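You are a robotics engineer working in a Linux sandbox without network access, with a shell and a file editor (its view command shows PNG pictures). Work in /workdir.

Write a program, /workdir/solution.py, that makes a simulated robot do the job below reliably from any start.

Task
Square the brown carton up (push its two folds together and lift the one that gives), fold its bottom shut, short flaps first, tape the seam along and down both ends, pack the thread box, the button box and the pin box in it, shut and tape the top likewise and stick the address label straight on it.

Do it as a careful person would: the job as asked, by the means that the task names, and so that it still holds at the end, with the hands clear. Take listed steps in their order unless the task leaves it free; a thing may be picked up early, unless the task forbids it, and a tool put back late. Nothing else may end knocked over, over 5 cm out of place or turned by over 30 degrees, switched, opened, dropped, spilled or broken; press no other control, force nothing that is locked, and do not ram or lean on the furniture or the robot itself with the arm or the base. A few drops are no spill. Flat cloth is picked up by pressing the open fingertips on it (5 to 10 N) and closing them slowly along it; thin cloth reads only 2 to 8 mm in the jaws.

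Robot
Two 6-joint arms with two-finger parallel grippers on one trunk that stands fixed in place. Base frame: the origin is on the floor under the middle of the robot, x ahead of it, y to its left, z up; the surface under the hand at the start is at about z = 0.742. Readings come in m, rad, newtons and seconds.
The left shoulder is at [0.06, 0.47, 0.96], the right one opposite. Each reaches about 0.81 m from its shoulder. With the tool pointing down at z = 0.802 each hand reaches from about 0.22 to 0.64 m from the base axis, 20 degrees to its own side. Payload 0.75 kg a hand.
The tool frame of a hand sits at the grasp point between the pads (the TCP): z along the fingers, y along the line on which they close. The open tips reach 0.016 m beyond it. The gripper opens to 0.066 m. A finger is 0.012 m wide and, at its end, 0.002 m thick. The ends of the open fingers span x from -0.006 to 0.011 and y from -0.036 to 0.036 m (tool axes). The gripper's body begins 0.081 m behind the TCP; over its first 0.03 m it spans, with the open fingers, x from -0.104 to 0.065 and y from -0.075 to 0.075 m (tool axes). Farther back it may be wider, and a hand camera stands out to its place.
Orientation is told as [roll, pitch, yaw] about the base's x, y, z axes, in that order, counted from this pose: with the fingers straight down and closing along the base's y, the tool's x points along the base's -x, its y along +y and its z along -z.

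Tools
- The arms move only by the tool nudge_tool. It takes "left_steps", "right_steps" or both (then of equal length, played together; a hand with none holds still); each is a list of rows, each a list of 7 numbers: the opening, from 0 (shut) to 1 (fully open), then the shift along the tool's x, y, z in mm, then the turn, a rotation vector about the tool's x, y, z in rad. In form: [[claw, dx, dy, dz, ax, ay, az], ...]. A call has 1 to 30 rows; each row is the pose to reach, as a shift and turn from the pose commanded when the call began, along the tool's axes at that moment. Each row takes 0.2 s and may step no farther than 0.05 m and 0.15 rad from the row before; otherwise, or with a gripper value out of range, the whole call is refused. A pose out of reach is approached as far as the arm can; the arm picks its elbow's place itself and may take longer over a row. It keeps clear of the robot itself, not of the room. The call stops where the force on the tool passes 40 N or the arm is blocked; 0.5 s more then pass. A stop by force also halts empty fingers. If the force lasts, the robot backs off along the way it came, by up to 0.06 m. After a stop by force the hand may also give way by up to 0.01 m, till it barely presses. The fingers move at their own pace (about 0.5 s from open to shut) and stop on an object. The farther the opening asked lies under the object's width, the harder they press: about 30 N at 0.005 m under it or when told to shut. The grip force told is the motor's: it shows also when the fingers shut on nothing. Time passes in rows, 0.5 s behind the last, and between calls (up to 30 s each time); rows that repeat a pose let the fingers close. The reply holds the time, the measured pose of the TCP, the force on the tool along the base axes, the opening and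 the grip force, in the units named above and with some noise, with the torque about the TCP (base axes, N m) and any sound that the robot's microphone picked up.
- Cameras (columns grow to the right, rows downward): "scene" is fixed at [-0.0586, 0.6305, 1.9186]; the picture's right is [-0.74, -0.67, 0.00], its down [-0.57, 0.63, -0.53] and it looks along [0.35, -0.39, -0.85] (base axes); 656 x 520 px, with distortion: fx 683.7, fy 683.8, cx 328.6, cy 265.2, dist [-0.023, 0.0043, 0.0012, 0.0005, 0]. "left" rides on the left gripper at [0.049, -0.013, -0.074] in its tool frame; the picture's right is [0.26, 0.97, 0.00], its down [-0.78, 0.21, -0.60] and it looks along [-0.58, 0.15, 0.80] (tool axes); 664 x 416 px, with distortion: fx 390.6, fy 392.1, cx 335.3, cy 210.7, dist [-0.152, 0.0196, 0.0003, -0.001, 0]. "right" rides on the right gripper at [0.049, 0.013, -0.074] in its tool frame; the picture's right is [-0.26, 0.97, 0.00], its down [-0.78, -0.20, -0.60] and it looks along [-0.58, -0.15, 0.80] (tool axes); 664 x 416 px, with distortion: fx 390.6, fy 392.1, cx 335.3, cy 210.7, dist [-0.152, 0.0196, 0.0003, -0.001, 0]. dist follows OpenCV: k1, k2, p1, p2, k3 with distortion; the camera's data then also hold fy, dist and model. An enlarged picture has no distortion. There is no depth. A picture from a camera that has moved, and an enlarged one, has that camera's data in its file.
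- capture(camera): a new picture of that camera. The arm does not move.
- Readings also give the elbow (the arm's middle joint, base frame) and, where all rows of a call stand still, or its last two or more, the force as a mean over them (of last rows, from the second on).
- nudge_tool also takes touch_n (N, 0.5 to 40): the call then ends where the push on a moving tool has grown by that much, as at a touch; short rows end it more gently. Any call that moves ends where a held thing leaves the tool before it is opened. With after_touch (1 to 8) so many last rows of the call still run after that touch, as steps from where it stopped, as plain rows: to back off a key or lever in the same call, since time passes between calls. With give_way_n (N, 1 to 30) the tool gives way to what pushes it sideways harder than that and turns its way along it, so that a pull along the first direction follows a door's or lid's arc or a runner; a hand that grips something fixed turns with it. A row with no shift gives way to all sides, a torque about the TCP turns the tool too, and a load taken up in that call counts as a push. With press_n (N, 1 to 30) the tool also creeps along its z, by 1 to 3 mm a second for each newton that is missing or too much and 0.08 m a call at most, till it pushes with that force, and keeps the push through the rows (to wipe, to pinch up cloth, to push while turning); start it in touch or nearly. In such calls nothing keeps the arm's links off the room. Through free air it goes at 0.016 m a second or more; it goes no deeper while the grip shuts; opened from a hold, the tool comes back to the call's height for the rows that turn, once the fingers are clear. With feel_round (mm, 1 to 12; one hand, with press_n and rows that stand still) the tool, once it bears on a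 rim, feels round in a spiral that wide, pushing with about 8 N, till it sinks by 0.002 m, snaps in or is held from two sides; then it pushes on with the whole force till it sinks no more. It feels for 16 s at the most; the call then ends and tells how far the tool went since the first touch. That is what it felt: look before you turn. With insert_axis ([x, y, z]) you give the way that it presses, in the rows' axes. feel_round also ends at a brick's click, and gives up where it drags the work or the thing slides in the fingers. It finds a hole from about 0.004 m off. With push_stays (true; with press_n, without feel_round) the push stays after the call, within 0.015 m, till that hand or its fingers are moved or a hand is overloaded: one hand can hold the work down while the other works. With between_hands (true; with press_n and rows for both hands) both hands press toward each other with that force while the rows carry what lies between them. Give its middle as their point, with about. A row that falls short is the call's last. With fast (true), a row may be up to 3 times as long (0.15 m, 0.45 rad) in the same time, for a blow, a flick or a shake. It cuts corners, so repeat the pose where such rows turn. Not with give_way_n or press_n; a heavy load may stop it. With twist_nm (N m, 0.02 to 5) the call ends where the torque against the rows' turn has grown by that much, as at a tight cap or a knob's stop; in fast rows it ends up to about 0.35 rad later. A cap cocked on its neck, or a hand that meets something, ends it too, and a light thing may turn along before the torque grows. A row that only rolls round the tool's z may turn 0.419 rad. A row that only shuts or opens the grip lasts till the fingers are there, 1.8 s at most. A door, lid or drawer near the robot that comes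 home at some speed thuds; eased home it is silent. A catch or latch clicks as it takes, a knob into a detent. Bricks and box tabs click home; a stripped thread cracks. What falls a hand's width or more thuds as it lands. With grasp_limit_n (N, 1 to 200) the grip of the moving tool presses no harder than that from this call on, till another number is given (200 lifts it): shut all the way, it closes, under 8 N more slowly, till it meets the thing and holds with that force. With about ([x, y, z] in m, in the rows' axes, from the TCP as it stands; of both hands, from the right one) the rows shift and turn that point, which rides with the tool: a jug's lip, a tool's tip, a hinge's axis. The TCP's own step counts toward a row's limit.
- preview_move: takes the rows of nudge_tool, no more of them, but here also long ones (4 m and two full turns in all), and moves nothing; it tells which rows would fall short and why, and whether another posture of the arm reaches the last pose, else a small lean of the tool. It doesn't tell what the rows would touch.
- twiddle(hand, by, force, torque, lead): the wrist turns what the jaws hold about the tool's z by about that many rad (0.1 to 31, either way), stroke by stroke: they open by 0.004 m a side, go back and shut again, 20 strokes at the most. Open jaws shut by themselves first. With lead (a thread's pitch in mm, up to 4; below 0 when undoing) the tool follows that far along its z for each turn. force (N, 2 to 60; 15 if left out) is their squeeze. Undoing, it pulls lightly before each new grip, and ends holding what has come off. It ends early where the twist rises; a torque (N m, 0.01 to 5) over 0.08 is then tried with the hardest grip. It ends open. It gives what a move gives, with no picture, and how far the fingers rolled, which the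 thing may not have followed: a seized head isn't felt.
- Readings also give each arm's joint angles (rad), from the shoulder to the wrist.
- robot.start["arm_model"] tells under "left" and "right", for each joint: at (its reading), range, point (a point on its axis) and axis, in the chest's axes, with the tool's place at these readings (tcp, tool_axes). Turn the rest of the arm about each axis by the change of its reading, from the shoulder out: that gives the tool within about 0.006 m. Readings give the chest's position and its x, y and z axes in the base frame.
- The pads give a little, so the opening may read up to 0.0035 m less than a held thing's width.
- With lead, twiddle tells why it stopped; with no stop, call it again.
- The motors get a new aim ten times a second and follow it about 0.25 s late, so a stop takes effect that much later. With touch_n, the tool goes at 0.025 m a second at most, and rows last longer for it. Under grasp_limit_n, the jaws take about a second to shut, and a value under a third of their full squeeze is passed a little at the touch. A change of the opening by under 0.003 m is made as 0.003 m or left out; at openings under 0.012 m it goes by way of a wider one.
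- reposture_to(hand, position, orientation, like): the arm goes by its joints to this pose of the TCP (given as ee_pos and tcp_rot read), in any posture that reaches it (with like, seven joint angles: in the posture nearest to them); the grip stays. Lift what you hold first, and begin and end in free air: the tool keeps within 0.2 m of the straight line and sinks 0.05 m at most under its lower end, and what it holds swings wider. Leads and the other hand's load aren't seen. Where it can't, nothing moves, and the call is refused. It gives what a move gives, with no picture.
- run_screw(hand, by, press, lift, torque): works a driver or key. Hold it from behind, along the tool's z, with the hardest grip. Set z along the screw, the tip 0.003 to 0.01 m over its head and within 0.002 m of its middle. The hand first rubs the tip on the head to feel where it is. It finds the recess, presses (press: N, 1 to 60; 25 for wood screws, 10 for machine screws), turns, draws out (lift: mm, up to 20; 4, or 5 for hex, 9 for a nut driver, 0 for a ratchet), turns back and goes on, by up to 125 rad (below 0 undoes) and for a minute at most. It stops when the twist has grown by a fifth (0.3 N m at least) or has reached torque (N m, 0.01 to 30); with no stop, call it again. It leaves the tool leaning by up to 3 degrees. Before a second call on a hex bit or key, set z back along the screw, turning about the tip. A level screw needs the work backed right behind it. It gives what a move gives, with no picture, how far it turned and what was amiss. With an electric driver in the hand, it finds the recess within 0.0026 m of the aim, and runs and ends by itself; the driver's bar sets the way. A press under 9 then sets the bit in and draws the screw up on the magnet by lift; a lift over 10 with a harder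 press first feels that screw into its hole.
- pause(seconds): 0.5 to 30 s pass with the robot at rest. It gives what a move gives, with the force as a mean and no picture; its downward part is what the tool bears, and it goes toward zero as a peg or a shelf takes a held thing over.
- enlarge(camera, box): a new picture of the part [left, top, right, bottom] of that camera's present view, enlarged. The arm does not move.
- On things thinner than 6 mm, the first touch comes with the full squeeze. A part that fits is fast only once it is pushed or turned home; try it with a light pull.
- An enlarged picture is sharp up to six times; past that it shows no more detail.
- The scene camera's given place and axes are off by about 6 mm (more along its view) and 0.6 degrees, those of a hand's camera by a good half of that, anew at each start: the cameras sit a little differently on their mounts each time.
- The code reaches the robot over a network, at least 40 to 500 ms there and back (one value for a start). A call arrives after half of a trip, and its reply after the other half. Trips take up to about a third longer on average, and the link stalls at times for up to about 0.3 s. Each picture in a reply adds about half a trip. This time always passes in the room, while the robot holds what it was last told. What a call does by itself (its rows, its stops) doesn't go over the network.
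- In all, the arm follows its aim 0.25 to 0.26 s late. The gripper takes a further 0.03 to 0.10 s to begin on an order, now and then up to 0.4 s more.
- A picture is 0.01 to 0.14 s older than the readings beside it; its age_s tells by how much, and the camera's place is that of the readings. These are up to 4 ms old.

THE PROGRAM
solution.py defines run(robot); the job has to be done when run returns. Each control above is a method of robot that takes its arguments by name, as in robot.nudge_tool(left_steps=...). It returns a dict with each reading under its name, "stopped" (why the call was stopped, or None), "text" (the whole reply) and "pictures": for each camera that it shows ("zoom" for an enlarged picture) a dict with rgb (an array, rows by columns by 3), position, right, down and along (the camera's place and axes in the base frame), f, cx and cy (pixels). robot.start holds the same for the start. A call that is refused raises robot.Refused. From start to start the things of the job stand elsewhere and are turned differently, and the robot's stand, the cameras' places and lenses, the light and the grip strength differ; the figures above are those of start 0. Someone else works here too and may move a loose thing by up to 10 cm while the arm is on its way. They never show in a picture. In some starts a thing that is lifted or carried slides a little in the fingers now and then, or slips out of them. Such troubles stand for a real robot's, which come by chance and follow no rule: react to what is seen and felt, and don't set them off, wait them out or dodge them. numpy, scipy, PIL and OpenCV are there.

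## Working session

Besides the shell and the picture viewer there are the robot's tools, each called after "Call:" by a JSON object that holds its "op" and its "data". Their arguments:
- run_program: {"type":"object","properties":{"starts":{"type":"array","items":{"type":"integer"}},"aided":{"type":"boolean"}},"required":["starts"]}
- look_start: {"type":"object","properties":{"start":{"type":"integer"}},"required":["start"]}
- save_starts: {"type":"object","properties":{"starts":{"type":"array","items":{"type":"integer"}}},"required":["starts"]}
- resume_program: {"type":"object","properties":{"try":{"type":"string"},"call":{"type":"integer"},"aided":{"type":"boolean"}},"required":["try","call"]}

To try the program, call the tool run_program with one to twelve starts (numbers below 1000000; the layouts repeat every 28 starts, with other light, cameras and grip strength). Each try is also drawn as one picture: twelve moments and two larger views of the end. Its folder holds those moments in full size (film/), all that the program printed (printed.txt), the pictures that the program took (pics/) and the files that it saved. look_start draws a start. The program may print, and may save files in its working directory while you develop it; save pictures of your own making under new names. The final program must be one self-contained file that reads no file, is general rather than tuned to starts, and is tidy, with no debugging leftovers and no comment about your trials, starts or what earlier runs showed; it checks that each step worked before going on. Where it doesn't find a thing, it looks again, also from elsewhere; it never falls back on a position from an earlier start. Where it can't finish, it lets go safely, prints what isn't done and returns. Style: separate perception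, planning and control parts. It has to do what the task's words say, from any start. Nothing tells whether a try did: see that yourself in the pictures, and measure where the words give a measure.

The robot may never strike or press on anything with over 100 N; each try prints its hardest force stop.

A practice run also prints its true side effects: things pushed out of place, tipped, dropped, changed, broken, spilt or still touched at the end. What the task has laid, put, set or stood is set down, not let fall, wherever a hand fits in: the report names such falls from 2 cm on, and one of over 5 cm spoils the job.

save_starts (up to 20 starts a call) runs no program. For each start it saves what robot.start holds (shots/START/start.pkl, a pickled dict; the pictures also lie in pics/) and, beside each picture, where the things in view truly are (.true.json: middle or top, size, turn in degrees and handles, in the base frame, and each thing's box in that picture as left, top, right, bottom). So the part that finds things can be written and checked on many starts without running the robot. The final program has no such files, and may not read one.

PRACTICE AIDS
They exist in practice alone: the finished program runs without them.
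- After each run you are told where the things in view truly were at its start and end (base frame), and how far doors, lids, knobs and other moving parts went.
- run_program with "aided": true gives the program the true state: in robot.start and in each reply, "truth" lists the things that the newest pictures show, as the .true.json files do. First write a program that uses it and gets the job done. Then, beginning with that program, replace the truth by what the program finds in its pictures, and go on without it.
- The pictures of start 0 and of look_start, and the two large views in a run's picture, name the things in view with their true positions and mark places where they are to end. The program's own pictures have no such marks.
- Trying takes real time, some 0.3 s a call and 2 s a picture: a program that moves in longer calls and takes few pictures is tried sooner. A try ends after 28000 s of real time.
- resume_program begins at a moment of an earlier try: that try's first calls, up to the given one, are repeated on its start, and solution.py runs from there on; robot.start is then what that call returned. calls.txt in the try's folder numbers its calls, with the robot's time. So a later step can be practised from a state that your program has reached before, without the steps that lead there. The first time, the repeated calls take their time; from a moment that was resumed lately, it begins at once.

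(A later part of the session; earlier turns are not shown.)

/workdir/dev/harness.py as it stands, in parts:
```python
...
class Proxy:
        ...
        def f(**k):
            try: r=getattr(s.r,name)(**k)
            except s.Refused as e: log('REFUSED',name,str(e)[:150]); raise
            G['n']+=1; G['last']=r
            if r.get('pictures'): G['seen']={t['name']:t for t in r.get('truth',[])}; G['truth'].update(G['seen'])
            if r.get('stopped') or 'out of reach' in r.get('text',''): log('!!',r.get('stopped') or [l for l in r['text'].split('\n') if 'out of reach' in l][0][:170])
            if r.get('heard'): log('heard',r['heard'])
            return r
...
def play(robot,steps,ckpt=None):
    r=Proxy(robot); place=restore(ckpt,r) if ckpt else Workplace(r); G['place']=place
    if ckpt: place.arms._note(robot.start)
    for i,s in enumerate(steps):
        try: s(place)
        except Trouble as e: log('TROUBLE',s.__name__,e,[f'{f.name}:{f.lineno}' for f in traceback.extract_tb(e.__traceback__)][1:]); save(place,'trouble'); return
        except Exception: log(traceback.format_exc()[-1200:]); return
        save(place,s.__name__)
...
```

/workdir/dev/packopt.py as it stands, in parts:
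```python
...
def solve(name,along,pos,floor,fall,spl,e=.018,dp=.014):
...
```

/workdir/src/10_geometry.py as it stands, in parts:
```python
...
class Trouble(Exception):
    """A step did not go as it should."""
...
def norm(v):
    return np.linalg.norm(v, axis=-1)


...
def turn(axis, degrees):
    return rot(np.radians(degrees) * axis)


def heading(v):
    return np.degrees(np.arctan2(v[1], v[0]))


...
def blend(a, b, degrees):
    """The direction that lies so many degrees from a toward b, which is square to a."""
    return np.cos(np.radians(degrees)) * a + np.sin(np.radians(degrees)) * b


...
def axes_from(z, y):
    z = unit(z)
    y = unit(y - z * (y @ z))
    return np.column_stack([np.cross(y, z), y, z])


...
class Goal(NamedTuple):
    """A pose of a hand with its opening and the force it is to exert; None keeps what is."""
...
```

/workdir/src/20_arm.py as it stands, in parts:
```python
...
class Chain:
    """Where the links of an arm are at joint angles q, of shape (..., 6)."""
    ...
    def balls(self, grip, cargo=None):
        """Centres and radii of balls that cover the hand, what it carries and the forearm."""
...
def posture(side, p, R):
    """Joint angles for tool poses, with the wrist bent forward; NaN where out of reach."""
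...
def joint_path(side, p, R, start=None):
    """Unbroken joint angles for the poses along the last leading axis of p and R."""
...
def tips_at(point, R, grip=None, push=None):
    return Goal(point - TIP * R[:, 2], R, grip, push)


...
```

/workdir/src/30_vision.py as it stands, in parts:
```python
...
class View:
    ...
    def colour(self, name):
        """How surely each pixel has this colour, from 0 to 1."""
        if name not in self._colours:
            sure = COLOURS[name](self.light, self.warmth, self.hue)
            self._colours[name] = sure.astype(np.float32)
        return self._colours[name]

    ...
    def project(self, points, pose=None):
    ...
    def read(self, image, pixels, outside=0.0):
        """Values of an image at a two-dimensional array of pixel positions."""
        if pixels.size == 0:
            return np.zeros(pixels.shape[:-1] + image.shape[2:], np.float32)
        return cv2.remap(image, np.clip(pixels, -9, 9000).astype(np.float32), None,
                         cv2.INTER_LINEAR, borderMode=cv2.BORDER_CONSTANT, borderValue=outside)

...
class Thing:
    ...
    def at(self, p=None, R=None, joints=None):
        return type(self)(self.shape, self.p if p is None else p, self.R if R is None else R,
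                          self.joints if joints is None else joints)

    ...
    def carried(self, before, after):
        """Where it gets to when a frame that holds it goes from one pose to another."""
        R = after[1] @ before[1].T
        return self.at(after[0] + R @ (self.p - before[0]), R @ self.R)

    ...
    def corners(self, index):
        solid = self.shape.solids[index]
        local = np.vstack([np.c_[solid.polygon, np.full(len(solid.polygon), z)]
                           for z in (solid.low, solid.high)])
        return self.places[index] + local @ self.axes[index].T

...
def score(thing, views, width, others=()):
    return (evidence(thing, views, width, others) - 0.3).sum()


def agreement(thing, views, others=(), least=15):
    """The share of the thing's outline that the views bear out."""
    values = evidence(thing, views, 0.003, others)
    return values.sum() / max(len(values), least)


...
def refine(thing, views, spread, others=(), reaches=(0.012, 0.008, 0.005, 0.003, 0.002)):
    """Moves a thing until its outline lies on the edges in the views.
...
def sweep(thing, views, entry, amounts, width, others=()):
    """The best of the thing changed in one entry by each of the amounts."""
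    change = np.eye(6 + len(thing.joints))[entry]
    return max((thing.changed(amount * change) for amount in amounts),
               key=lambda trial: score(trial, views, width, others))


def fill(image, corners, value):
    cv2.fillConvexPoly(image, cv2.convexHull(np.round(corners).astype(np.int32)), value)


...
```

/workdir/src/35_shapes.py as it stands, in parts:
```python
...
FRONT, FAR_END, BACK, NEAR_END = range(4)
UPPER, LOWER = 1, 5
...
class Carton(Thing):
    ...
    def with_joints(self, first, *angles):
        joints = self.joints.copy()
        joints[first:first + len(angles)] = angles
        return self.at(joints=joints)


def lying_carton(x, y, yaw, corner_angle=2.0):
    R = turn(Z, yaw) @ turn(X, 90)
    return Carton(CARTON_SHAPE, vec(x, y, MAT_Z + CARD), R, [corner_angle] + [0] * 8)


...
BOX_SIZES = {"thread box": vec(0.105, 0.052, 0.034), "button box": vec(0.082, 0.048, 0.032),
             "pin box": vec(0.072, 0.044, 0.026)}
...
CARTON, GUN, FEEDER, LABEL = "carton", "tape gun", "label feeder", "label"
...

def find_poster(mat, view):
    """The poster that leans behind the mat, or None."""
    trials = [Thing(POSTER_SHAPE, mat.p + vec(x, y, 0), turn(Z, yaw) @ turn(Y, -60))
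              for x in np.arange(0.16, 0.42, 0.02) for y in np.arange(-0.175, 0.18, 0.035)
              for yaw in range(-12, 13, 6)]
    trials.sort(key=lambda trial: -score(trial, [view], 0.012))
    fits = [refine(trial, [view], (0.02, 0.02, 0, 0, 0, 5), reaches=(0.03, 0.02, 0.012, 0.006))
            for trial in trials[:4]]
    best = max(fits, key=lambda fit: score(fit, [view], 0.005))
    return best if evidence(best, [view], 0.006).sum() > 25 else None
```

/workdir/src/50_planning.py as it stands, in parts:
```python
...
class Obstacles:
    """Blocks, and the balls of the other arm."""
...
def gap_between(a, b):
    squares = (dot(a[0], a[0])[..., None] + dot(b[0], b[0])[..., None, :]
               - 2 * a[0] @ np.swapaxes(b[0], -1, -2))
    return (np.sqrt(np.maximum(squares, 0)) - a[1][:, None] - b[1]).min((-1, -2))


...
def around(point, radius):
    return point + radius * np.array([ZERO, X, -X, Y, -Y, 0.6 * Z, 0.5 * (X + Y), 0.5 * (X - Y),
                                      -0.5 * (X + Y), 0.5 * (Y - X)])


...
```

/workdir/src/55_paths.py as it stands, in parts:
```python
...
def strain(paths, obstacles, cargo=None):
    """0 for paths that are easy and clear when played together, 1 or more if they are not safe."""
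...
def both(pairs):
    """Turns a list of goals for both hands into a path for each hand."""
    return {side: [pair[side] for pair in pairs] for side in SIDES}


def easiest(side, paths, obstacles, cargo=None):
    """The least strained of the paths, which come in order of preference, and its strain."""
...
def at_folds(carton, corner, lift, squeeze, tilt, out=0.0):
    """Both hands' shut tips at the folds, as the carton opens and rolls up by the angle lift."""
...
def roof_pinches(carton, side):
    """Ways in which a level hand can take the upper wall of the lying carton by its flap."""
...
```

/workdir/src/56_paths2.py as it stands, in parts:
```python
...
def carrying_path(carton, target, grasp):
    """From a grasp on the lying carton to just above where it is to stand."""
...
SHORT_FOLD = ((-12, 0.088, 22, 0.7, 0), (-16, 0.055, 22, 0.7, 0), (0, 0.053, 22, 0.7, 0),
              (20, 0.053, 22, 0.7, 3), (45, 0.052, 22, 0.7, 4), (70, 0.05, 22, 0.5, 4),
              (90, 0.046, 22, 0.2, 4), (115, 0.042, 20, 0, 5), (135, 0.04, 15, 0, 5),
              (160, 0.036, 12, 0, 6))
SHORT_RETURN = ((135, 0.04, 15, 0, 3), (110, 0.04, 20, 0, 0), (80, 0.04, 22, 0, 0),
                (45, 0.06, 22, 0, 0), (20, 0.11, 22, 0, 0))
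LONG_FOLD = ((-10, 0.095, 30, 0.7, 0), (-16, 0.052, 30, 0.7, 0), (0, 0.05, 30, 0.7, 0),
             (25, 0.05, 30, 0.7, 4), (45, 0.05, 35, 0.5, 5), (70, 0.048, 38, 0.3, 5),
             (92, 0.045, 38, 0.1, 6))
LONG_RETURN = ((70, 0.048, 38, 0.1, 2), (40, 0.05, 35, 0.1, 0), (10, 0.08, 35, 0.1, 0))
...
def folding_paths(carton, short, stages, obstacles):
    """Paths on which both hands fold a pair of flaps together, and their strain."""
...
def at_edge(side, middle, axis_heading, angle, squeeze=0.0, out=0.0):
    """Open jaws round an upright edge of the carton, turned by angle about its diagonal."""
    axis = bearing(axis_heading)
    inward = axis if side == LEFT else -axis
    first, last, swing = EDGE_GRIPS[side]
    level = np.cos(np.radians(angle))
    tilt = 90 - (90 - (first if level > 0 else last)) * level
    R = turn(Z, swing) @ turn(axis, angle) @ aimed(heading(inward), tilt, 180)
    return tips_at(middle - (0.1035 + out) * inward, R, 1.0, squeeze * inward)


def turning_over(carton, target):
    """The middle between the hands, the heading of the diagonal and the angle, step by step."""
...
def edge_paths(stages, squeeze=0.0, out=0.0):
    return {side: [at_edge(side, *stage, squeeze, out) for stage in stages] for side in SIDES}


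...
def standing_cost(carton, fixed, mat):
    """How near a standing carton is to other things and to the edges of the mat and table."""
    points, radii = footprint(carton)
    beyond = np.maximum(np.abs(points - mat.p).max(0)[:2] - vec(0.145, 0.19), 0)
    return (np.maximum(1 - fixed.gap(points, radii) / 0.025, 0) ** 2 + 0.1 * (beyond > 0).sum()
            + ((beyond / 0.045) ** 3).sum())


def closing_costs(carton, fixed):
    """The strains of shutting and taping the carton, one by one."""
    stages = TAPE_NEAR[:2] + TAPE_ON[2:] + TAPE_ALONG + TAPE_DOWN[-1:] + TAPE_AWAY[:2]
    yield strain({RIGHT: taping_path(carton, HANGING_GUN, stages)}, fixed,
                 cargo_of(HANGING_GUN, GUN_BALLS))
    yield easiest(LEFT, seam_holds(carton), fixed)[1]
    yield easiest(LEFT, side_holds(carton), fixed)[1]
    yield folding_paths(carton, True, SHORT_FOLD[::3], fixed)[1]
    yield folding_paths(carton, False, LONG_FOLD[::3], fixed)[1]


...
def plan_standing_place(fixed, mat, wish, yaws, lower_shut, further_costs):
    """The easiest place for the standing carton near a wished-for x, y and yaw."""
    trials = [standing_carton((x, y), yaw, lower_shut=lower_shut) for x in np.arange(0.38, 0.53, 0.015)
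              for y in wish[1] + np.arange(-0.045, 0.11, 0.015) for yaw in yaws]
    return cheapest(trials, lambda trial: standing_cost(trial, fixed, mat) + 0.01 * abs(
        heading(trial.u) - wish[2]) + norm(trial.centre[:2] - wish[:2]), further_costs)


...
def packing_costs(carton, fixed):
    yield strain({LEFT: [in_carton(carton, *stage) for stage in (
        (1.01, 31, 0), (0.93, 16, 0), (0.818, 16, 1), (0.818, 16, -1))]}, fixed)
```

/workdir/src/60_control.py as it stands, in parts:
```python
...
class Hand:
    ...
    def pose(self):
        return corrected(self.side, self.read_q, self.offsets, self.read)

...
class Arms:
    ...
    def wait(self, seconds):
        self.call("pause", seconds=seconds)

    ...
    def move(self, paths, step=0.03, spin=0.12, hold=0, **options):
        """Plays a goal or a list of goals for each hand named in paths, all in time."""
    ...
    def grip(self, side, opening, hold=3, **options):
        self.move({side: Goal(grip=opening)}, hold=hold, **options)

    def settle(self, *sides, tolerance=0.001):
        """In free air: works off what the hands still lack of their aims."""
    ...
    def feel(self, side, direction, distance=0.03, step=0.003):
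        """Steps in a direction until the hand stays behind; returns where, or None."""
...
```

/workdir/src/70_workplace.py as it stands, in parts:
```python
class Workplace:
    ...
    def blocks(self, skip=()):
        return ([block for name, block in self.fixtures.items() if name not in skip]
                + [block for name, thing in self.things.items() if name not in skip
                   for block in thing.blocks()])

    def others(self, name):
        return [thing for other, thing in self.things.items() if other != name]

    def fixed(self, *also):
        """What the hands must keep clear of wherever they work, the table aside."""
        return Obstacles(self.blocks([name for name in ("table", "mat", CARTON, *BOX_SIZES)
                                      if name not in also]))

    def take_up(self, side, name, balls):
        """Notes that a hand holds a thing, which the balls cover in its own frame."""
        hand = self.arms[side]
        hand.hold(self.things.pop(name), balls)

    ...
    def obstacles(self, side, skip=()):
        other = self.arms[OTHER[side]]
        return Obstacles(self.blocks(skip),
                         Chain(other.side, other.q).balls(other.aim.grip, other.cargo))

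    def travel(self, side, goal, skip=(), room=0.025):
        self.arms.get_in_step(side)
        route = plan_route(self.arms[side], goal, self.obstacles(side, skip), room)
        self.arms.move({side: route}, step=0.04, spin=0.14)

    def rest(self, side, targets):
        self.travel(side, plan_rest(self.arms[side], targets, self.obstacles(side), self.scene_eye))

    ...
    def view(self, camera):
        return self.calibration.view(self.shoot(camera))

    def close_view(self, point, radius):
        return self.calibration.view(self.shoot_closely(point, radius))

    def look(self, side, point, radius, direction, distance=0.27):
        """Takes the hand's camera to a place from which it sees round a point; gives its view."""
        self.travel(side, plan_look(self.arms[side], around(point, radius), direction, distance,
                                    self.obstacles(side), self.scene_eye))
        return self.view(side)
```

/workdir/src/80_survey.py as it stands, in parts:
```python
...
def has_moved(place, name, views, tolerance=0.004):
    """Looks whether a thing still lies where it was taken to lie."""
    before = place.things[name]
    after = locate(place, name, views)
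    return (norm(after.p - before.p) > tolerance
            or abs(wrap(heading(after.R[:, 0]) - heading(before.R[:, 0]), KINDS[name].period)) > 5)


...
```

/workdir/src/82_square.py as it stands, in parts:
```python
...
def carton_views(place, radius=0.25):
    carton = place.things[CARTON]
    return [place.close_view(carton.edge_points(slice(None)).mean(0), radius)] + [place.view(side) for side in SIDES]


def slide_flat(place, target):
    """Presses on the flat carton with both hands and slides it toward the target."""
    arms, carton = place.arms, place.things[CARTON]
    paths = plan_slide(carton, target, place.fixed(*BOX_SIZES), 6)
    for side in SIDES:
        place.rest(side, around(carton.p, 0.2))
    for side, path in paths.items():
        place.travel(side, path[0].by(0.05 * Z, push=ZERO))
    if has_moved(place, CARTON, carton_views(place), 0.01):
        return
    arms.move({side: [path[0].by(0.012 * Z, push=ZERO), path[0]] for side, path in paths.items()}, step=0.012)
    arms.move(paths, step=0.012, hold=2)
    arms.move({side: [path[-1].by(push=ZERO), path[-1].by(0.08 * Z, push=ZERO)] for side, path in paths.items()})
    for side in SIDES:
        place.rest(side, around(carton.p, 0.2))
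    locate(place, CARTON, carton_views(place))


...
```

```bash
cd /workdir; python3 - <<'E'
p='/workdir/src/56_paths2.py'; s=open(p).read()
a=s.index('    beyond = np.maximum(np.abs(points - mat.p)'); b=s.index('def closing_costs')
s=s[:a]+'''    beyond = np.maximum(np.abs(points - mat.p).max(0)[:2] - vec(0.145, 0.19), 0)
    return (np.maximum(1 - fixed.gap(points, radii) / 0.025, 0) ** 2 + 2 * beyond.sum()
            + (beyond[0] / 0.045) ** 3)


'''+s[b:]
s=s.replace("(0.1035 + out)","(0.0935 + out)")
s+='''

def plan_closing_place(fixed, fixed_without_gun, mat, top):
    costs = top_costs if top else bottom_costs
    return plan_standing_place(fixed, mat, vec(0.425, -0.03, -33), range(-48, -12, 5), top,
                               lambda trial: costs(trial, fixed_without_gun))[0]


def plan_packing_place(fixed, mat, carton):
    """Where to set the carton down when it is turned over."""
    def costs(trial):
        yield from packing_costs(trial, fixed)
        yield strain(edge_paths(turning_over(carton, trial)[::2]), fixed)

    return plan_standing_place(fixed, mat, vec(0.41, 0.05, -105), range(-120, -89, 5), True, costs)[0]
'''
open(p,'w').write(s)

p='/workdir/src/30_vision.py'; s=open(p).read()
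s+='''

def silhouette_matches(thing, middle, view, colour, turns, reach, count=3):
    """The thing, turned about middle and slid by up to reach, where its silhouette fits best."""
    colours = (view.colour(colour) - 0.4) * (1 - view.hidden)
    slopes = np.array([view.project(middle + 0.01 * axis) - view.project(middle) for axis in (X, Y)]).T / 0.01
    span = int(reach * norm(slopes).max())
    padded = cv2.copyMakeBorder(colours, *[span] * 4, cv2.BORDER_CONSTANT, value=0)
    found = []
    for angle in turns:
        trial = thing.carried((middle, LEVEL), (middle, turn(Z, angle)))
        mask = np.zeros(colours.shape, np.uint8)
        for index in range(len(trial.axes)):
            fill(mask, view.project(trial.corners(index)), 1)
        band = np.ones((2 * int(0.012 * norm(slopes).max()) + 1,) * 2, np.uint8)
        pattern = 2.0 * mask - cv2.erode(mask, band) - cv2.dilate(mask, band)
        votes = cv2.matchTemplate(padded, pattern.astype(np.float32), cv2.TM_CCORR)
        row, column = np.unravel_index(votes.argmax(), votes.shape)
        shift = np.linalg.solve(slopes, vec(column, row) - span)
        found.append((votes[row, column], trial.at(trial.p + np.r_[shift, 0])))
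    return [trial for _, trial in sorted(found, key=lambda entry: -entry[0])[:count]]
'''
open(p,'w').write(s)

p='/workdir/src/35_shapes.py'; s=open(p).read()
s=s.replace('''def find_poster''','''def fit_carton(carton, views, others, loose=()):
    """Fits the carton's place, and its joints; those named in loose may be at any angle."""
    spread = np.r_[0.01, 0.01, 0, 0, 0, 5, 4, [5] * 4, [0] * 4]
    carton = refine(carton, views, spread, others, (0.02, 0.012, 0.008))
    for joint in loose:
        angles = np.arange(5, 130, 8) if joint == 0 else np.arange(-16, 105, 8)
        carton = sweep(carton, views, 6 + joint, angles - carton.joints[joint], 0.004, others)
    return refine(carton, views, spread, others, (0.008, 0.005, 0.003, 0.002))


def track_carton(guesses, views, others, loose=()):
    """The carton as the views show it, and its agreement; the first view is the scene's."""
    fits = [fit_carton(guesses[0], views, others, loose)]
    if agreement(fits[0], views, others) < 0.5:
        fits += [fit_carton(trial, views, others, loose) for guess in guesses
                 for trial in silhouette_matches(guess, guess.centre, views[0], "card", range(-50, 51, 10), 0.13)]
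    best = max(fits, key=lambda fit: score(fit, views, 0.003, others))
    return best, agreement(best, views, others)


def find_poster''')
open(p,'w').write(s)

p='/workdir/src/70_workplace.py'; s=open(p).read()
s=s.replace('''    def rest(self''','''    def take_places(self, goals):
        """Takes hands to their goals, after moving an arm aside that is in the way of one."""
        for side, goal in goals.items():
            mine = Chain(side, posture(side, goal.p, goal.R)).balls(1.0, self.arms[side].cargo)
            if gap_between(mine, self.obstacles(side).balls) < 0.03:
                self.rest(OTHER[side], around(goal.p, 0.1))
        for side, goal in goals.items():
            self.travel(side, goal)

    def rest(self''')
open(p,'w').write(s)
E
cat >> src/82_square.py <<'E'


def track(place, views, loose=(), guesses=()):
    """Follows the opened carton in the views; tells whether they leave no doubt of it."""
    carton, fit = track_carton([place.things[CARTON], *guesses], views, place.others(CARTON), loose)
    print("track", carton.centre.round(3), round(heading(carton.u)), carton.joints[:5].round(), round(float(fit), 2))
    if fit > 0.35:
        place.things[CARTON] = carton
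    return fit > 0.35


def inspect(place, loose=(), guesses=()):
    """Looks at the opened carton with the scene camera and each free hand; gives the views."""
    for ahead, aside in ((0.35, 0.5), (0.8, 0.15), (0.0, 0.9)):
        centre = place.things[CARTON].centre
        views = [place.look(side, centre, 0.15, vec(ahead, sign * aside, -1), 0.34)
                 for side, sign in zip(SIDES, (-1, 1)) if place.arms[side].held is None]
        views.insert(0, place.close_view(centre, 0.26))
        if track(place, views, loose, guesses):
            return views
    raise Trouble("the carton does not look as it should")


def carton_has_moved(place, tolerance=0.004):
    """A last look, with the hands in their places, at whether the carton is where it was."""
    before = place.things[CARTON]
    if not track(place, carton_views(place, 0.26)):
        inspect(place)
        return True
    after = place.things[CARTON]
    return norm(after.centre - before.centre) + 0.1 * norm(after.u - before.u) > tolerance


def prise_open(place):
    """Pushes the folds of the flat carton together and lifts the one that gives."""
    arms, carton = place.arms, place.things[CARTON]
    ready = at_folds(carton, 2, 0, 0, 24, 0.007)
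    arms.move({side: goal.by(0.012 * Z) for side, goal in ready.items()})
    arms.settle(*SIDES)
    for side, above in zip(SIDES, (0, 0.005)):
        touch = arms.feel(side, -Z)
        if touch is None or abs(touch[2] - ready[side].p[2]) > 0.006:
            raise Trouble("a hand did not come down on the table beside its fold")
        ready[side] = ready[side]._replace(p=vec(*ready[side].p[:2], touch[2] + above))
        arms.move({side: ready[side].by(push=-3 * Z if side == LEFT else ZERO)})
    arms.settle(RIGHT, tolerance=0.0007)
    u = carton.u
    arms.move(both([{LEFT: ready[LEFT].by(0.007 * u, push=squeeze * u - 3 * Z),
                     RIGHT: ready[RIGHT].by(lift * Z - 0.007 * u, push=-squeeze * u)}
                    for squeeze, lift in ((3, 0), (14, 0), (14, 0.008), (18, 0.012), (18, 0.02), (14, 0.03))]),
              step=0.002)
    if (arms[RIGHT].pose[0] - arms[LEFT].pose[0]) @ u < (ready[RIGHT].p - ready[LEFT].p) @ u - 0.032:
        raise Trouble("a hand slipped off its fold")


def square_up(place):
    """Opens the flat carton past square, so that it springs back to square."""
    arms, carton = place.arms, place.things[CARTON]
    flat = carton.corner_angle < 12
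    stages = [stage for stage in OPENING + OVERFOLDING if stage[0] > carton.corner_angle]
    tilt = 24 if flat else stages[0][3]
    ready = at_folds(carton, carton.corner_angle, 0, 0, tilt, 0.007 if flat else 0.02)
    place.take_places({side: goal.by(0.05 * Z) for side, goal in ready.items()})
    if has_moved(place, CARTON, carton_views(place)) if flat else carton_has_moved(place):
        return
    if flat:
        prise_open(place)
    else:
        arms.move(both([ready, at_folds(carton, carton.corner_angle, 0, 3, tilt)]), step=0.008)
    arms.move(both([at_folds(carton, *stage) for stage in stages]), step=0.008)
    arms.wait(10)
    arms.move(both([at_folds(carton, *stage) for stage in LAYING_BACK]), step=0.008)
    away = at_folds(carton, 85, 0, 0, 44, 0.035)
    arms.move({side: [goal.by(0.01 * Z), goal.by(0.06 * Z)] for side, goal in away.items()}, step=0.015)
    place.things[CARTON] = carton.with_joints(0, 88)
    inspect(place, loose=(0,))


def stand_up(place):
    """Takes the lying carton by its upper wall and stands it on its top flaps."""
    arms, carton = place.arms, place.things[CARTON]
    target = plan_closing_place(place.fixed(), place.fixed(without=GUN), place.things["mat"], False)
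    before, grasp = easiest(LEFT, roof_pinches(carton, LEFT), place.fixed())[0]
    place.rest(RIGHT, around(target.top, 0.15))
    place.travel(LEFT, before)
    if carton_has_moved(place, 0.008):
        return
    arms.settle(LEFT)
    arms.move({LEFT: grasp}, step=0.02)
    arms.grip(LEFT, 0.0, grasp_limit_n=200)
    path = carrying_path(carton, target, grasp)
    arms.move({LEFT: path[:-1]}, step=0.02)
    arms.settle(LEFT)
    arms.move({LEFT: path[-1]}, step=0.008)
    arms.grip(LEFT, 0.4)
    arms.move({LEFT: [Goal(path[-1].p + up * Z, turn(target.v, -lean) @ path[-1].R)
                      for up, lean in ((0.04, 14), (0.11, 28))]})
    standing = target.with_joints(0, carton.corner_angle)
    place.things[CARTON] = standing.at(standing.p + target.centre - standing.centre)
    inspect(place, loose=(0,))


def fold_flaps(place, short):
    """Folds a pair of the upper flaps farther than they are to stay, as they spring back."""
    arms, carton = place.arms, place.things[CARTON]
    fold, back = (SHORT_FOLD, SHORT_RETURN) if short else (LONG_FOLD, LONG_RETURN)
    paths, cost = folding_paths(carton, short, fold + back, place.fixed())
    print("fold", cost)
    place.take_places({side: path[0] for side, path in paths.items()})
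    if carton_has_moved(place):
        return
    arms.settle(*SIDES)
    arms.move({side: path[1:len(fold)] for side, path in paths.items()}, step=0.01)
    arms.wait(15)
    arms.move({side: path[len(fold):] for side, path in paths.items()}, step=0.02)
    pair = (UPPER + FAR_END, UPPER + NEAR_END) if short else (UPPER + FRONT, UPPER + BACK)
    joints = carton.joints.copy()
    joints[list(pair)] = 85 if short else 52
    place.things[CARTON] = carton.at(joints=joints)
    inspect(place, loose=pair)
E
python3 - <<'E'
p='/workdir/src/70_workplace.py'; s=open(p).read()
a=s.index('    def fixed(self'); b=s.index('    def take_up')
s=s[:a]+'''    def fixed(self, without=None, boxes=False):
        """What the hands must keep clear of wherever they work, the table aside."""
        return Obstacles(self.blocks(("table", "mat", CARTON, without, *(() if boxes else BOX_SIZES))))

'''+s[b:]
open(p,'w').write(s)
p='/workdir/src/82_square.py'; s=open(p).read()
s=s.replace("place.fixed(*BOX_SIZES)","place.fixed(boxes=True)")
open(p,'w').write(s)
p='/workdir/dev/harness.py'; s=open(p).read()
s+='''
def true_carton():
    T=G['truth']; W=[vec(*T[k]['centre']) for k in ('brown carton','brown carton back wall') if k in T]; return (np.mean(W,0).round(3),T['brown carton']['yaw'])
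_track=sol.track
def track(*a,**k):
    r=_track(*a,**k); joints(str(true_carton())); return r
sol.track=track
def named(name,f): g=lambda p:f(p); g.__name__=name; return g
'''
open(p,'w').write(s)
E
cat > solution.py <<'E'
import sys; sys.path.insert(0,'/workdir/dev')
from harness import *
def run(robot): play(robot,[square_up,stand_up,named('short',lambda p:fold_flaps(p,True)),named('long',lambda p:fold_flaps(p,False))],'060_start13/lay_out')
E
```

```text
(no output)
```

Call:
{"op": "resume_program", "data": {"try": "060_start13", "call": 158, "aided": true}}

```text
start 13: the program ran to its end; ended at 496 s after 43 calls; force stops 0; side effects: none; picture: runs/062_start13/film.png
truly, at the start (base frame, m): brown carton middle [0.397, 0.148, 0.744], turned 2.0 degrees; thread box middle [0.38, 0.367, 0.757], turned -45.0 degrees; brown carton inside top [0.398, 0.106, 0.815], turned 2.0 degrees; button box middle [0.61, 0.355, 0.756], turned -111.0 degrees; pin box middle [0.405, 0.516, 0.753], turned 100.0 degrees; address label middle [0.338, -0.191, 0.815], turned -117.0 degrees; brown carton left bottom flap middle [0.369, 0.067, 0.75], turned to 0.0 degrees (shut 90.0, open 0.0); brown carton front bottom flap middle [0.399, 0.064, 0.744], turned to 0.0 degrees (shut 90.0, open 0.0); brown carton left wall middle [0.367, 0.147, 0.75], turned to 2.0 degrees (shut 90.0, open 0.0); label feeder middle [0.368, -0.206, 0.777], turned -117.0 degrees; brown carton left top flap middle [0.364, 0.227, 0.75], turned to 0.0 degrees (shut 90.0, open 0.0); brown carton front top flap middle [0.394, 0.232, 0.744], turned to 0.0 degrees (shut 90.0, open 0.0); brown carton back top flap middle [0.534, 0.236, 0.753], turned to 0.0 degrees (shut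 90.0, open 0.0); brown carton back bottom flap middle [0.539, 0.068, 0.753], turned to 0.0 degrees (shut 90.0, open 0.0); brown carton back wall middle [0.536, 0.152, 0.753], turned to 178.0 degrees (shut 90.0, open 0.0); brown carton right bottom flap middle [0.569, 0.073, 0.746], turned to -0.0 degrees (shut 90.0, open 0.0)
truly, at the end (base frame, m): brown carton middle [0.459, 0.22, 0.744], turned -91.0 degrees; thread box middle [0.32, 0.381, 0.757], turned 14.0 degrees; button box middle [0.595, 0.389, 0.756], turned -171.0 degrees; pin box middle [0.405, 0.516, 0.753], turned 100.0 degrees; address label middle [0.338, -0.191, 0.815], turned -117.0 degrees; brown carton back bottom flap middle [0.375, 0.225, 0.887], turned to 0.4 degrees (shut 90.0, open 0.0); brown carton back wall middle [0.459, 0.224, 0.887], turned to 88.7 degrees (shut 90.0, open 0.0); brown carton left bottom flap middle [0.38, 0.325, 0.816], turned to 0.0 degrees (shut 90.0, open 0.0); brown carton left wall middle [0.46, 0.324, 0.816], turned to 91.3 degrees (shut 90.0, open 0.0); brown carton back top flap middle [0.543, 0.223, 0.887], turned to 0.0 degrees (shut 90.0, open 0.0); brown carton left top flap middle [0.54, 0.323, 0.816], turned to -0.0 degrees (shut 90.0, open 0.0); brown carton right bottom flap middle [0.378, 0.121, 0.816], turned to 0.0 degrees (shut 90.0, open 0.0); brown carton front bottom flap middle [0.375, 0.221, 0.744], turned to 0.1 degrees (shut 90.0, open 0.0); brown carton right wall middle [0.458, 0.12, 0.816], turned to 91.3 degrees (shut 90.0, open 0.0); brown carton right top flap middle [0.538, 0.119, 0.816], turned to 0.0 degrees (shut 90.0, open 0.0); brown carton front top flap middle [0.543, 0.219, 0.744], turned to 0.0 degrees (shut 90.0, open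 0.0)
truly, parts that move: brown carton left bottom flap turns from 90 (shut) to 0 (open) degrees: 0 at the start, 0 to 0 on the way, 0 at the end; brown carton front bottom flap turns from 90 (shut) to 0 (open) degrees: 0 at the start, 0 to 0.1 on the way, 0.1 at the end; brown carton left wall turns from 90 (shut) to 0 (open) degrees: 2 at the start, 2 to 135 on the way, 91.3 at the end; brown carton left top flap turns from 90 (shut) to 0 (open) degrees: 0 at the start, 0 to 0 on the way, -0 at the end; brown carton front top flap turns from 90 (shut) to 0 (open) degrees: 0 at the start, 0 to 0 on the way, 0 at the end; brown carton back top flap turns from 90 (shut) to 0 (open) degrees: 0 at the start, 0 to 0 on the way, 0 at the end; brown carton back bottom flap turns from 90 (shut) to 0 (open) degrees: 0 at the start, 0 to 0.5 on the way, 0.4 at the end; brown carton back wall turns from 90 (shut) to 0 (open) degrees: 178 at the start, 45 to 178 on the way, 88.7 at the end
```

```bash
cd /workdir; dev/L
```

```text
== 062_start13
[163] recognise carton [0.464 0.217 0.745] -89 [0.93]
[199] track [0.463 0.222 0.815] -91 [92.  4. -2. -4.  2.] 0.77
[199]    true (array([0.459, 0.222, 0.816]), -91.0) lw=91 rw=91 ([0.459, 0.22, 0.744], -91.0, 0)
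[199] CKPT square_up t=0 real=322
[201] TROUBLE stand_up the left hand cannot reach [0.305 0.268 0.887] ['stand_up:167', 'travel:42', 'plan_route:65']
[201] CKPT trouble t=496 real=328
```

```bash
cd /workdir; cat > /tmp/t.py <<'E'
import sys; sys.path.insert(0,'dev')
from layouts import *
S=Obstacles([STAND])
for x,y,yaw in ((.463,.22,-91),(.42,.18,-90),(.42,.18,-100),(.52,.1,-90),(.52,.2,-110)):
  c=lying_carton(x,y,yaw,91); print(x,y,yaw)
  roof = c.p + WIDTH * blend(c.u, c.v, c.corner_angle) + CARD / 2 * Z
  for swing,s in ((0,-.04),(15,-.04),(30,-.04),(-15,-.04),(-30,0),(0,0),(0,.04),(15,.04),(30,.04),(45,.04)):
    o=''
    for roll in (1,-1):
        inward=blend(-c.R[:,2],c.u,swing); g=tips_at(roof+s*c.u+.033*c.R[:,2],axes_from(inward,roll*Z),.5,ZERO); P=[g.by(-.11*inward),g]
        q=joint_path(LEFT,np.array([a.p for a in P]),np.array([a.R for a in P])); o+=f" | {strain({LEFT:P},S):.2f} q0 {q[0].round(2)} gap {S.gap(*Chain(LEFT,q).balls(.5)).round(3)}"
    print('  ',swing,s,o)
E
python3 /tmp/t.py
```

```text
0.463 0.22 -91
   0 -0.04  | 0.16 q0 [-1.35  0.54  2.6   1.81  1.57 -1.57] gap [0.012 0.023] | 0.16 q0 [-1.35  0.54  2.6   1.81  1.57  1.58] gap [0.012 0.023]
   15 -0.04  | 20.00 q0 [-1.12  0.6  -3.44  2.28  1.77 -1.8 ] gap [0.012 0.028] | 20.00 q0 [-1.12  0.6  -3.44  2.28  1.77  1.35] gap [0.012 0.028]
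   30 -0.04  | 20.00 q0 [-0.4   0.69 -3.35 -2.99  2.04 -1.5 ] gap [0.012 0.045] | 20.00 q0 [-0.4   0.69 -3.35 -2.99  2.04  1.64] gap [0.012 0.045]
   -15 -0.04  | 0.16 q0 [-1.38  0.58  2.3   1.52  1.58 -1.32] gap [0.012 0.027] | 0.16 q0 [-1.38  0.58  2.3   1.52  1.58  1.83] gap [0.012 0.027]
   -30 0  | 0.16 q0 [-1.36  0.75  1.8   1.32  1.73 -1.01] gap [0.012 0.041] | 0.16 q0 [-1.36  0.75  1.8   1.32  1.73  2.13] gap [0.012 0.041]
   0 0  | 0.16 q0 [-1.39  0.55  2.47  1.77  1.55 -1.45] gap [0.012 0.023] | 0.16 q0 [-1.39  0.55  2.47  1.77  1.55  1.69] gap [0.012 0.023]
   0 0.04  | 0.16 q0 [-1.42  0.58  2.33  1.74  1.53 -1.34] gap [0.012 0.023] | 0.16 q0 [-1.42  0.58  2.33  1.74  1.53  1.81] gap [0.012 0.023]
   15 0.04  | 0.16 q0 [-1.29  0.54  2.6   2.13  1.57 -1.57] gap [0.012 0.028] | 0.16 q0 [-1.29  0.54  2.6   2.13  1.57  1.57] gap [0.012 0.028]
   30 0.04  | 20.00 q0 [-0.92  0.57 -3.5   2.75  1.77 -1.65] gap [0.012 0.043] | 20.00 q0 [-0.92  0.57 -3.5   2.75  1.77  1.49] gap [0.012 0.043]
   45 0.04  | 20.00 q0 [-0.35  0.57 -3.51 -2.68  1.75 -1.48] gap [0.018 0.073] | 20.00 q0 [-0.35  0.57 -3.51 -2.68  1.75  1.66] gap [0.018 0.073]
0.42 0.18 -90
   0 -0.04  | 5.50 q0 [-1.57  0.55  2.46  1.57  1.57 -1.44] gap [-0.027  0.012] | 5.50 q0 [-1.57  0.55  2.46  1.57  1.57  1.7 ] gap [-0.027  0.012]
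   15 -0.04  | 20.00 q0 [-1.5   0.55 -3.55  1.9   1.62 -1.71] gap [-0.026  0.012] | 20.00 q0 [-1.5   0.55 -3.55  1.9   1.62  1.43] gap [-0.026  0.012]
   30 -0.04  | 20.00 q0 [-1.08  0.7  -3.34  2.52  1.99 -1.85] gap [-0.008  0.016] | 20.00 q0 [-1.08  0.7  -3.34  2.52  1.99  1.29] gap [-0.008  0.016]
   -15 -0.04  | 5.28 q0 [-1.53  0.63  2.15  1.36  1.65 -1.21] gap [-0.026  0.012] | 5.22 q0 [-1.53  0.63  2.15  1.36  1.65  1.93] gap [-0.026  0.012]
   -30 0  | 1.98 q0 [-1.47  0.83  1.62  1.24  1.84 -0.93] gap [-0.008  0.016] | 1.91 q0 [-1.47  0.83  1.62  1.24  1.84  2.22] gap [-0.008  0.016]
   0 0  | 5.50 q0 [-1.57  0.58  2.31  1.57  1.57 -1.32] gap [-0.027  0.012] | 5.50 q0 [-1.57  0.58  2.31  1.57  1.57  1.82] gap [-0.027  0.012]
   0 0.04  | 5.50 q0 [-1.57  0.62  2.16  1.57  1.57 -1.22] gap [-0.027  0.012] | 5.50 q0 [-1.57  0.62  2.16  1.57  1.57  1.92] gap [-0.027  0.012]
   15 0.04  | 5.22 q0 [-1.52  0.55  2.47  1.88  1.53 -1.46] gap [-0.026  0.012] | 5.28 q0 [-1.52  0.55  2.47  1.88  1.53  1.69] gap [-0.026  0.012]
   30 0.04  | 20.00 q0 [-1.31  0.55 -3.57  2.36  1.66 -1.66] gap [-0.008  0.016] | 20.00 q0 [-1.31  0.55 -3.57  2.36  1.66  1.48] gap [-0.008  0.016]
   45 0.04  | 20.00 q0 [-0.79  0.59 -3.46  3.14  1.84 -1.57] gap [0.012 0.036] | 20.00 q0 [-0.79  0.59 -3.46  3.14  1.84  1.57] gap [0.012 0.036]
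0.42 0.18 -100
   0 -0.04  | 20.00 q0 [-1.5   0.54 -3.62  1.82  1.59 -1.63] gap [-0.021  0.012] | 20.00 q0 [-1.5   0.54 -3.62  1.82  1.59  1.51] gap [-0.021  0.012]
   15 -0.04  | 20.00 q0 [-1.21  0.65 -3.39  2.33  1.85 -1.86] gap [-0.007  0.016] | 20.00 q0 [-1.21  0.65 -3.39  2.33  1.85  1.28] gap [-0.008  0.016]
   30 -0.04  | 20.00 q0 [-0.37  0.72 -3.33 -2.76  2.07 -1.38] gap [0.012 0.033] | 20.00 q0 [-0.37  0.72 -3.33 -2.76  2.07  1.76] gap [0.012 0.033]
   -15 -0.04  | 4.36 q0 [-1.53  0.57  2.37  1.52  1.58 -1.37] gap [-0.022  0.012] | 4.35 q0 [-1.53  0.57  2.37  1.52  1.58  1.77] gap [-0.022  0.012]
   -30 0  | 4.14 q0 [-1.52  0.72  1.89  1.31  1.72 -1.06] gap [-0.021  0.013] | 4.07 q0 [-1.52  0.72  1.89  1.31  1.72  2.08] gap [-0.02   0.013]
   0 0  | 5.50 q0 [-1.54  0.54  2.53  1.78  1.56 -1.51] gap [-0.027  0.012] | 5.50 q0 [-1.54  0.54  2.53  1.78  1.56  1.64] gap [-0.027  0.012]
   0 0.04  | 5.50 q0 [-1.57  0.56  2.4   1.74  1.54 -1.39] gap [-0.027  0.012] | 5.50 q0 [-1.57  0.56  2.4   1.74  1.54  1.75] gap [-0.027  0.012]
   15 0.04  | 20.00 q0 [-1.43  0.54 -3.62  2.14  1.61 -1.63] gap [-0.021  0.013] | 20.00 q0 [-1.43  0.54 -3.62  2.14  1.61  1.51] gap [-0.022  0.013]
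   30 0.04  | 20.00 q0 [-1.    0.6  -3.45  2.82  1.85 -1.66] gap [0.006 0.024] | 20.00 q0 [-1.    0.6  -3.45  2.82  1.85  1.48] gap [0.005 0.024]
   45 0.04  | 20.00 q0 [-0.38  0.58 -3.49 -2.55  1.76 -1.44] gap [0.014 0.042] | 20.00 q0 [-0.38  0.58 -3.49 -2.55  1.76  1.7 ] gap [0.014 0.054]
0.52 0.1 -90
   0 -0.04  | 0.16 q0 [-1.27  0.64  2.1   1.85  1.46 -1.19] gap [0.012 0.066] | 0.16 q0 [-1.27  0.64  2.1   1.85  1.46  1.95] gap [0.012 0.066]
   15 -0.04  | 0.16 q0 [-1.14  0.56  2.39  2.26  1.45 -1.42] gap [0.012 0.072] | 0.16 q0 [-1.14  0.56  2.39  2.26  1.45  1.72] gap [0.012 0.072]
   30 -0.04  | 0.01 q0 [-0.85  0.54  2.56  2.82  1.53 -1.56] gap [0.018 0.091] | 0.01 q0 [-0.85  0.54  2.56  2.82  1.53  1.59] gap [0.018 0.091]
   -15 -0.04  | 0.16 q0 [-1.31  0.78  1.74  1.57  1.57 -0.95] gap [0.012 0.072] | 0.16 q0 [-1.31  0.78  1.74  1.57  1.57  2.19] gap [0.012 0.072]
   -30 0  | 0.04 q0 [-1.3   1.1   1.02  1.43  1.79 -0.56] gap [0.018 0.091] | 0.04 q0 [-1.3   1.1   1.02  1.43  1.79  2.58] gap [0.018 0.091]
   0 0  | 0.16 q0 [-1.3   0.7   1.95  1.81  1.44 -1.09] gap [0.012 0.066] | 0.16 q0 [-1.3   0.7   1.95  1.81  1.44  2.05] gap [0.012 0.066]
   0 0.04  | 0.16 q0 [-1.33  0.77  1.78  1.77  1.43 -0.99] gap [0.012 0.066] | 0.16 q0 [-1.33  0.77  1.78  1.77  1.43  2.16] gap [0.012 0.066]
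   15 0.04  | 0.16 q0 [-1.24  0.64  2.11  2.13  1.35 -1.24] gap [0.012 0.072] | 0.16 q0 [-1.24  0.64  2.11  2.13  1.35  1.9 ] gap [0.012 0.072]
   30 0.04  | 0.01 q0 [-1.04  0.58  2.33  2.62  1.36 -1.45] gap [0.018 0.091] | 0.01 q0 [-1.04  0.58  2.33  2.62  1.36  1.69] gap [0.018 0.091]
   45 0.04  | 1.78 q0 [-0.73  0.56  2.4  -3.09  1.39 -1.58] gap [0.053 0.123] | 1.78 q0 [-0.73  0.56  2.4  -3.09  1.39  1.56] gap [0.053 0.123]
0.52 0.2 -110
   0 -0.04  | 20.00 q0 [-0.66  0.55 -3.58  2.82  1.67 -1.6 ] gap [0.015 0.092] | 20.00 q0 [-0.66  0.55 -3.58  2.82  1.67  1.54] gap [0.015 0.092]
   15 -0.04  | 20.00 q0 [-0.18  0.54 -3.6  -2.71  1.65 -1.53] gap [0.038 0.116] | 20.00 q0 [-0.18  0.54 -3.6  -2.71  1.65  1.61] gap [0.038 0.116]
   30 -0.04  | 0.00 q0 [ 0.13  0.54  2.5  -2.14  1.52 -1.65] gap [0.08  0.145] | 0.00 q0 [ 0.13  0.54  2.5  -2.14  1.52  1.49] gap [0.086 0.152]
   -15 -0.04  | 0.16 q0 [-1.01  0.54  2.54  2.21  1.53 -1.52] gap [0.012 0.081] | 0.16 q0 [-1.01  0.54  2.54  2.21  1.53  1.62] gap [0.012 0.081]
   -30 0  | 0.16 q0 [-1.24  0.63  2.15  1.72  1.51 -1.21] gap [0.012 0.071] | 0.16 q0 [-1.24  0.63  2.15  1.72  1.51  1.93] gap [0.012 0.071]
   0 0  | 20.00 q0 [-0.87  0.54 -3.63  2.63  1.61 -1.6 ] gap [0.012 0.08 ] | 20.00 q0 [-0.87  0.54 -3.63  2.63  1.61  1.55] gap [0.012 0.08 ]
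   0 0.04  | 0.16 q0 [-1.03  0.54  2.58  2.46  1.55 -1.55] gap [0.012 0.067] | 0.16 q0 [-1.03  0.54  2.58  2.46  1.55  1.59] gap [0.012 0.067]
   15 0.04  | 20.00 q0 [-0.62  0.54 -3.61  3.13  1.64 -1.57] gap [0.02  0.091] | 20.00 q0 [-0.62  0.54 -3.61  3.13  1.64  1.57] gap [0.02  0.091]
   30 0.04  | 0.00 q0 [-0.21  0.54  2.58 -2.48  1.55 -1.58] gap [0.057 0.119] | 0.00 q0 [-0.21  0.54  2.58 -2.48  1.55  1.56] gap [0.062 0.126]
   45 0.04  | 0.00 q0 [ 0.01  0.57  2.35 -1.99  1.48 -1.77] gap [0.091 0.133] | 0.00 q0 [ 0.01  0.57  2.35 -1.99  1.48  1.37] gap [0.127 0.172]
```

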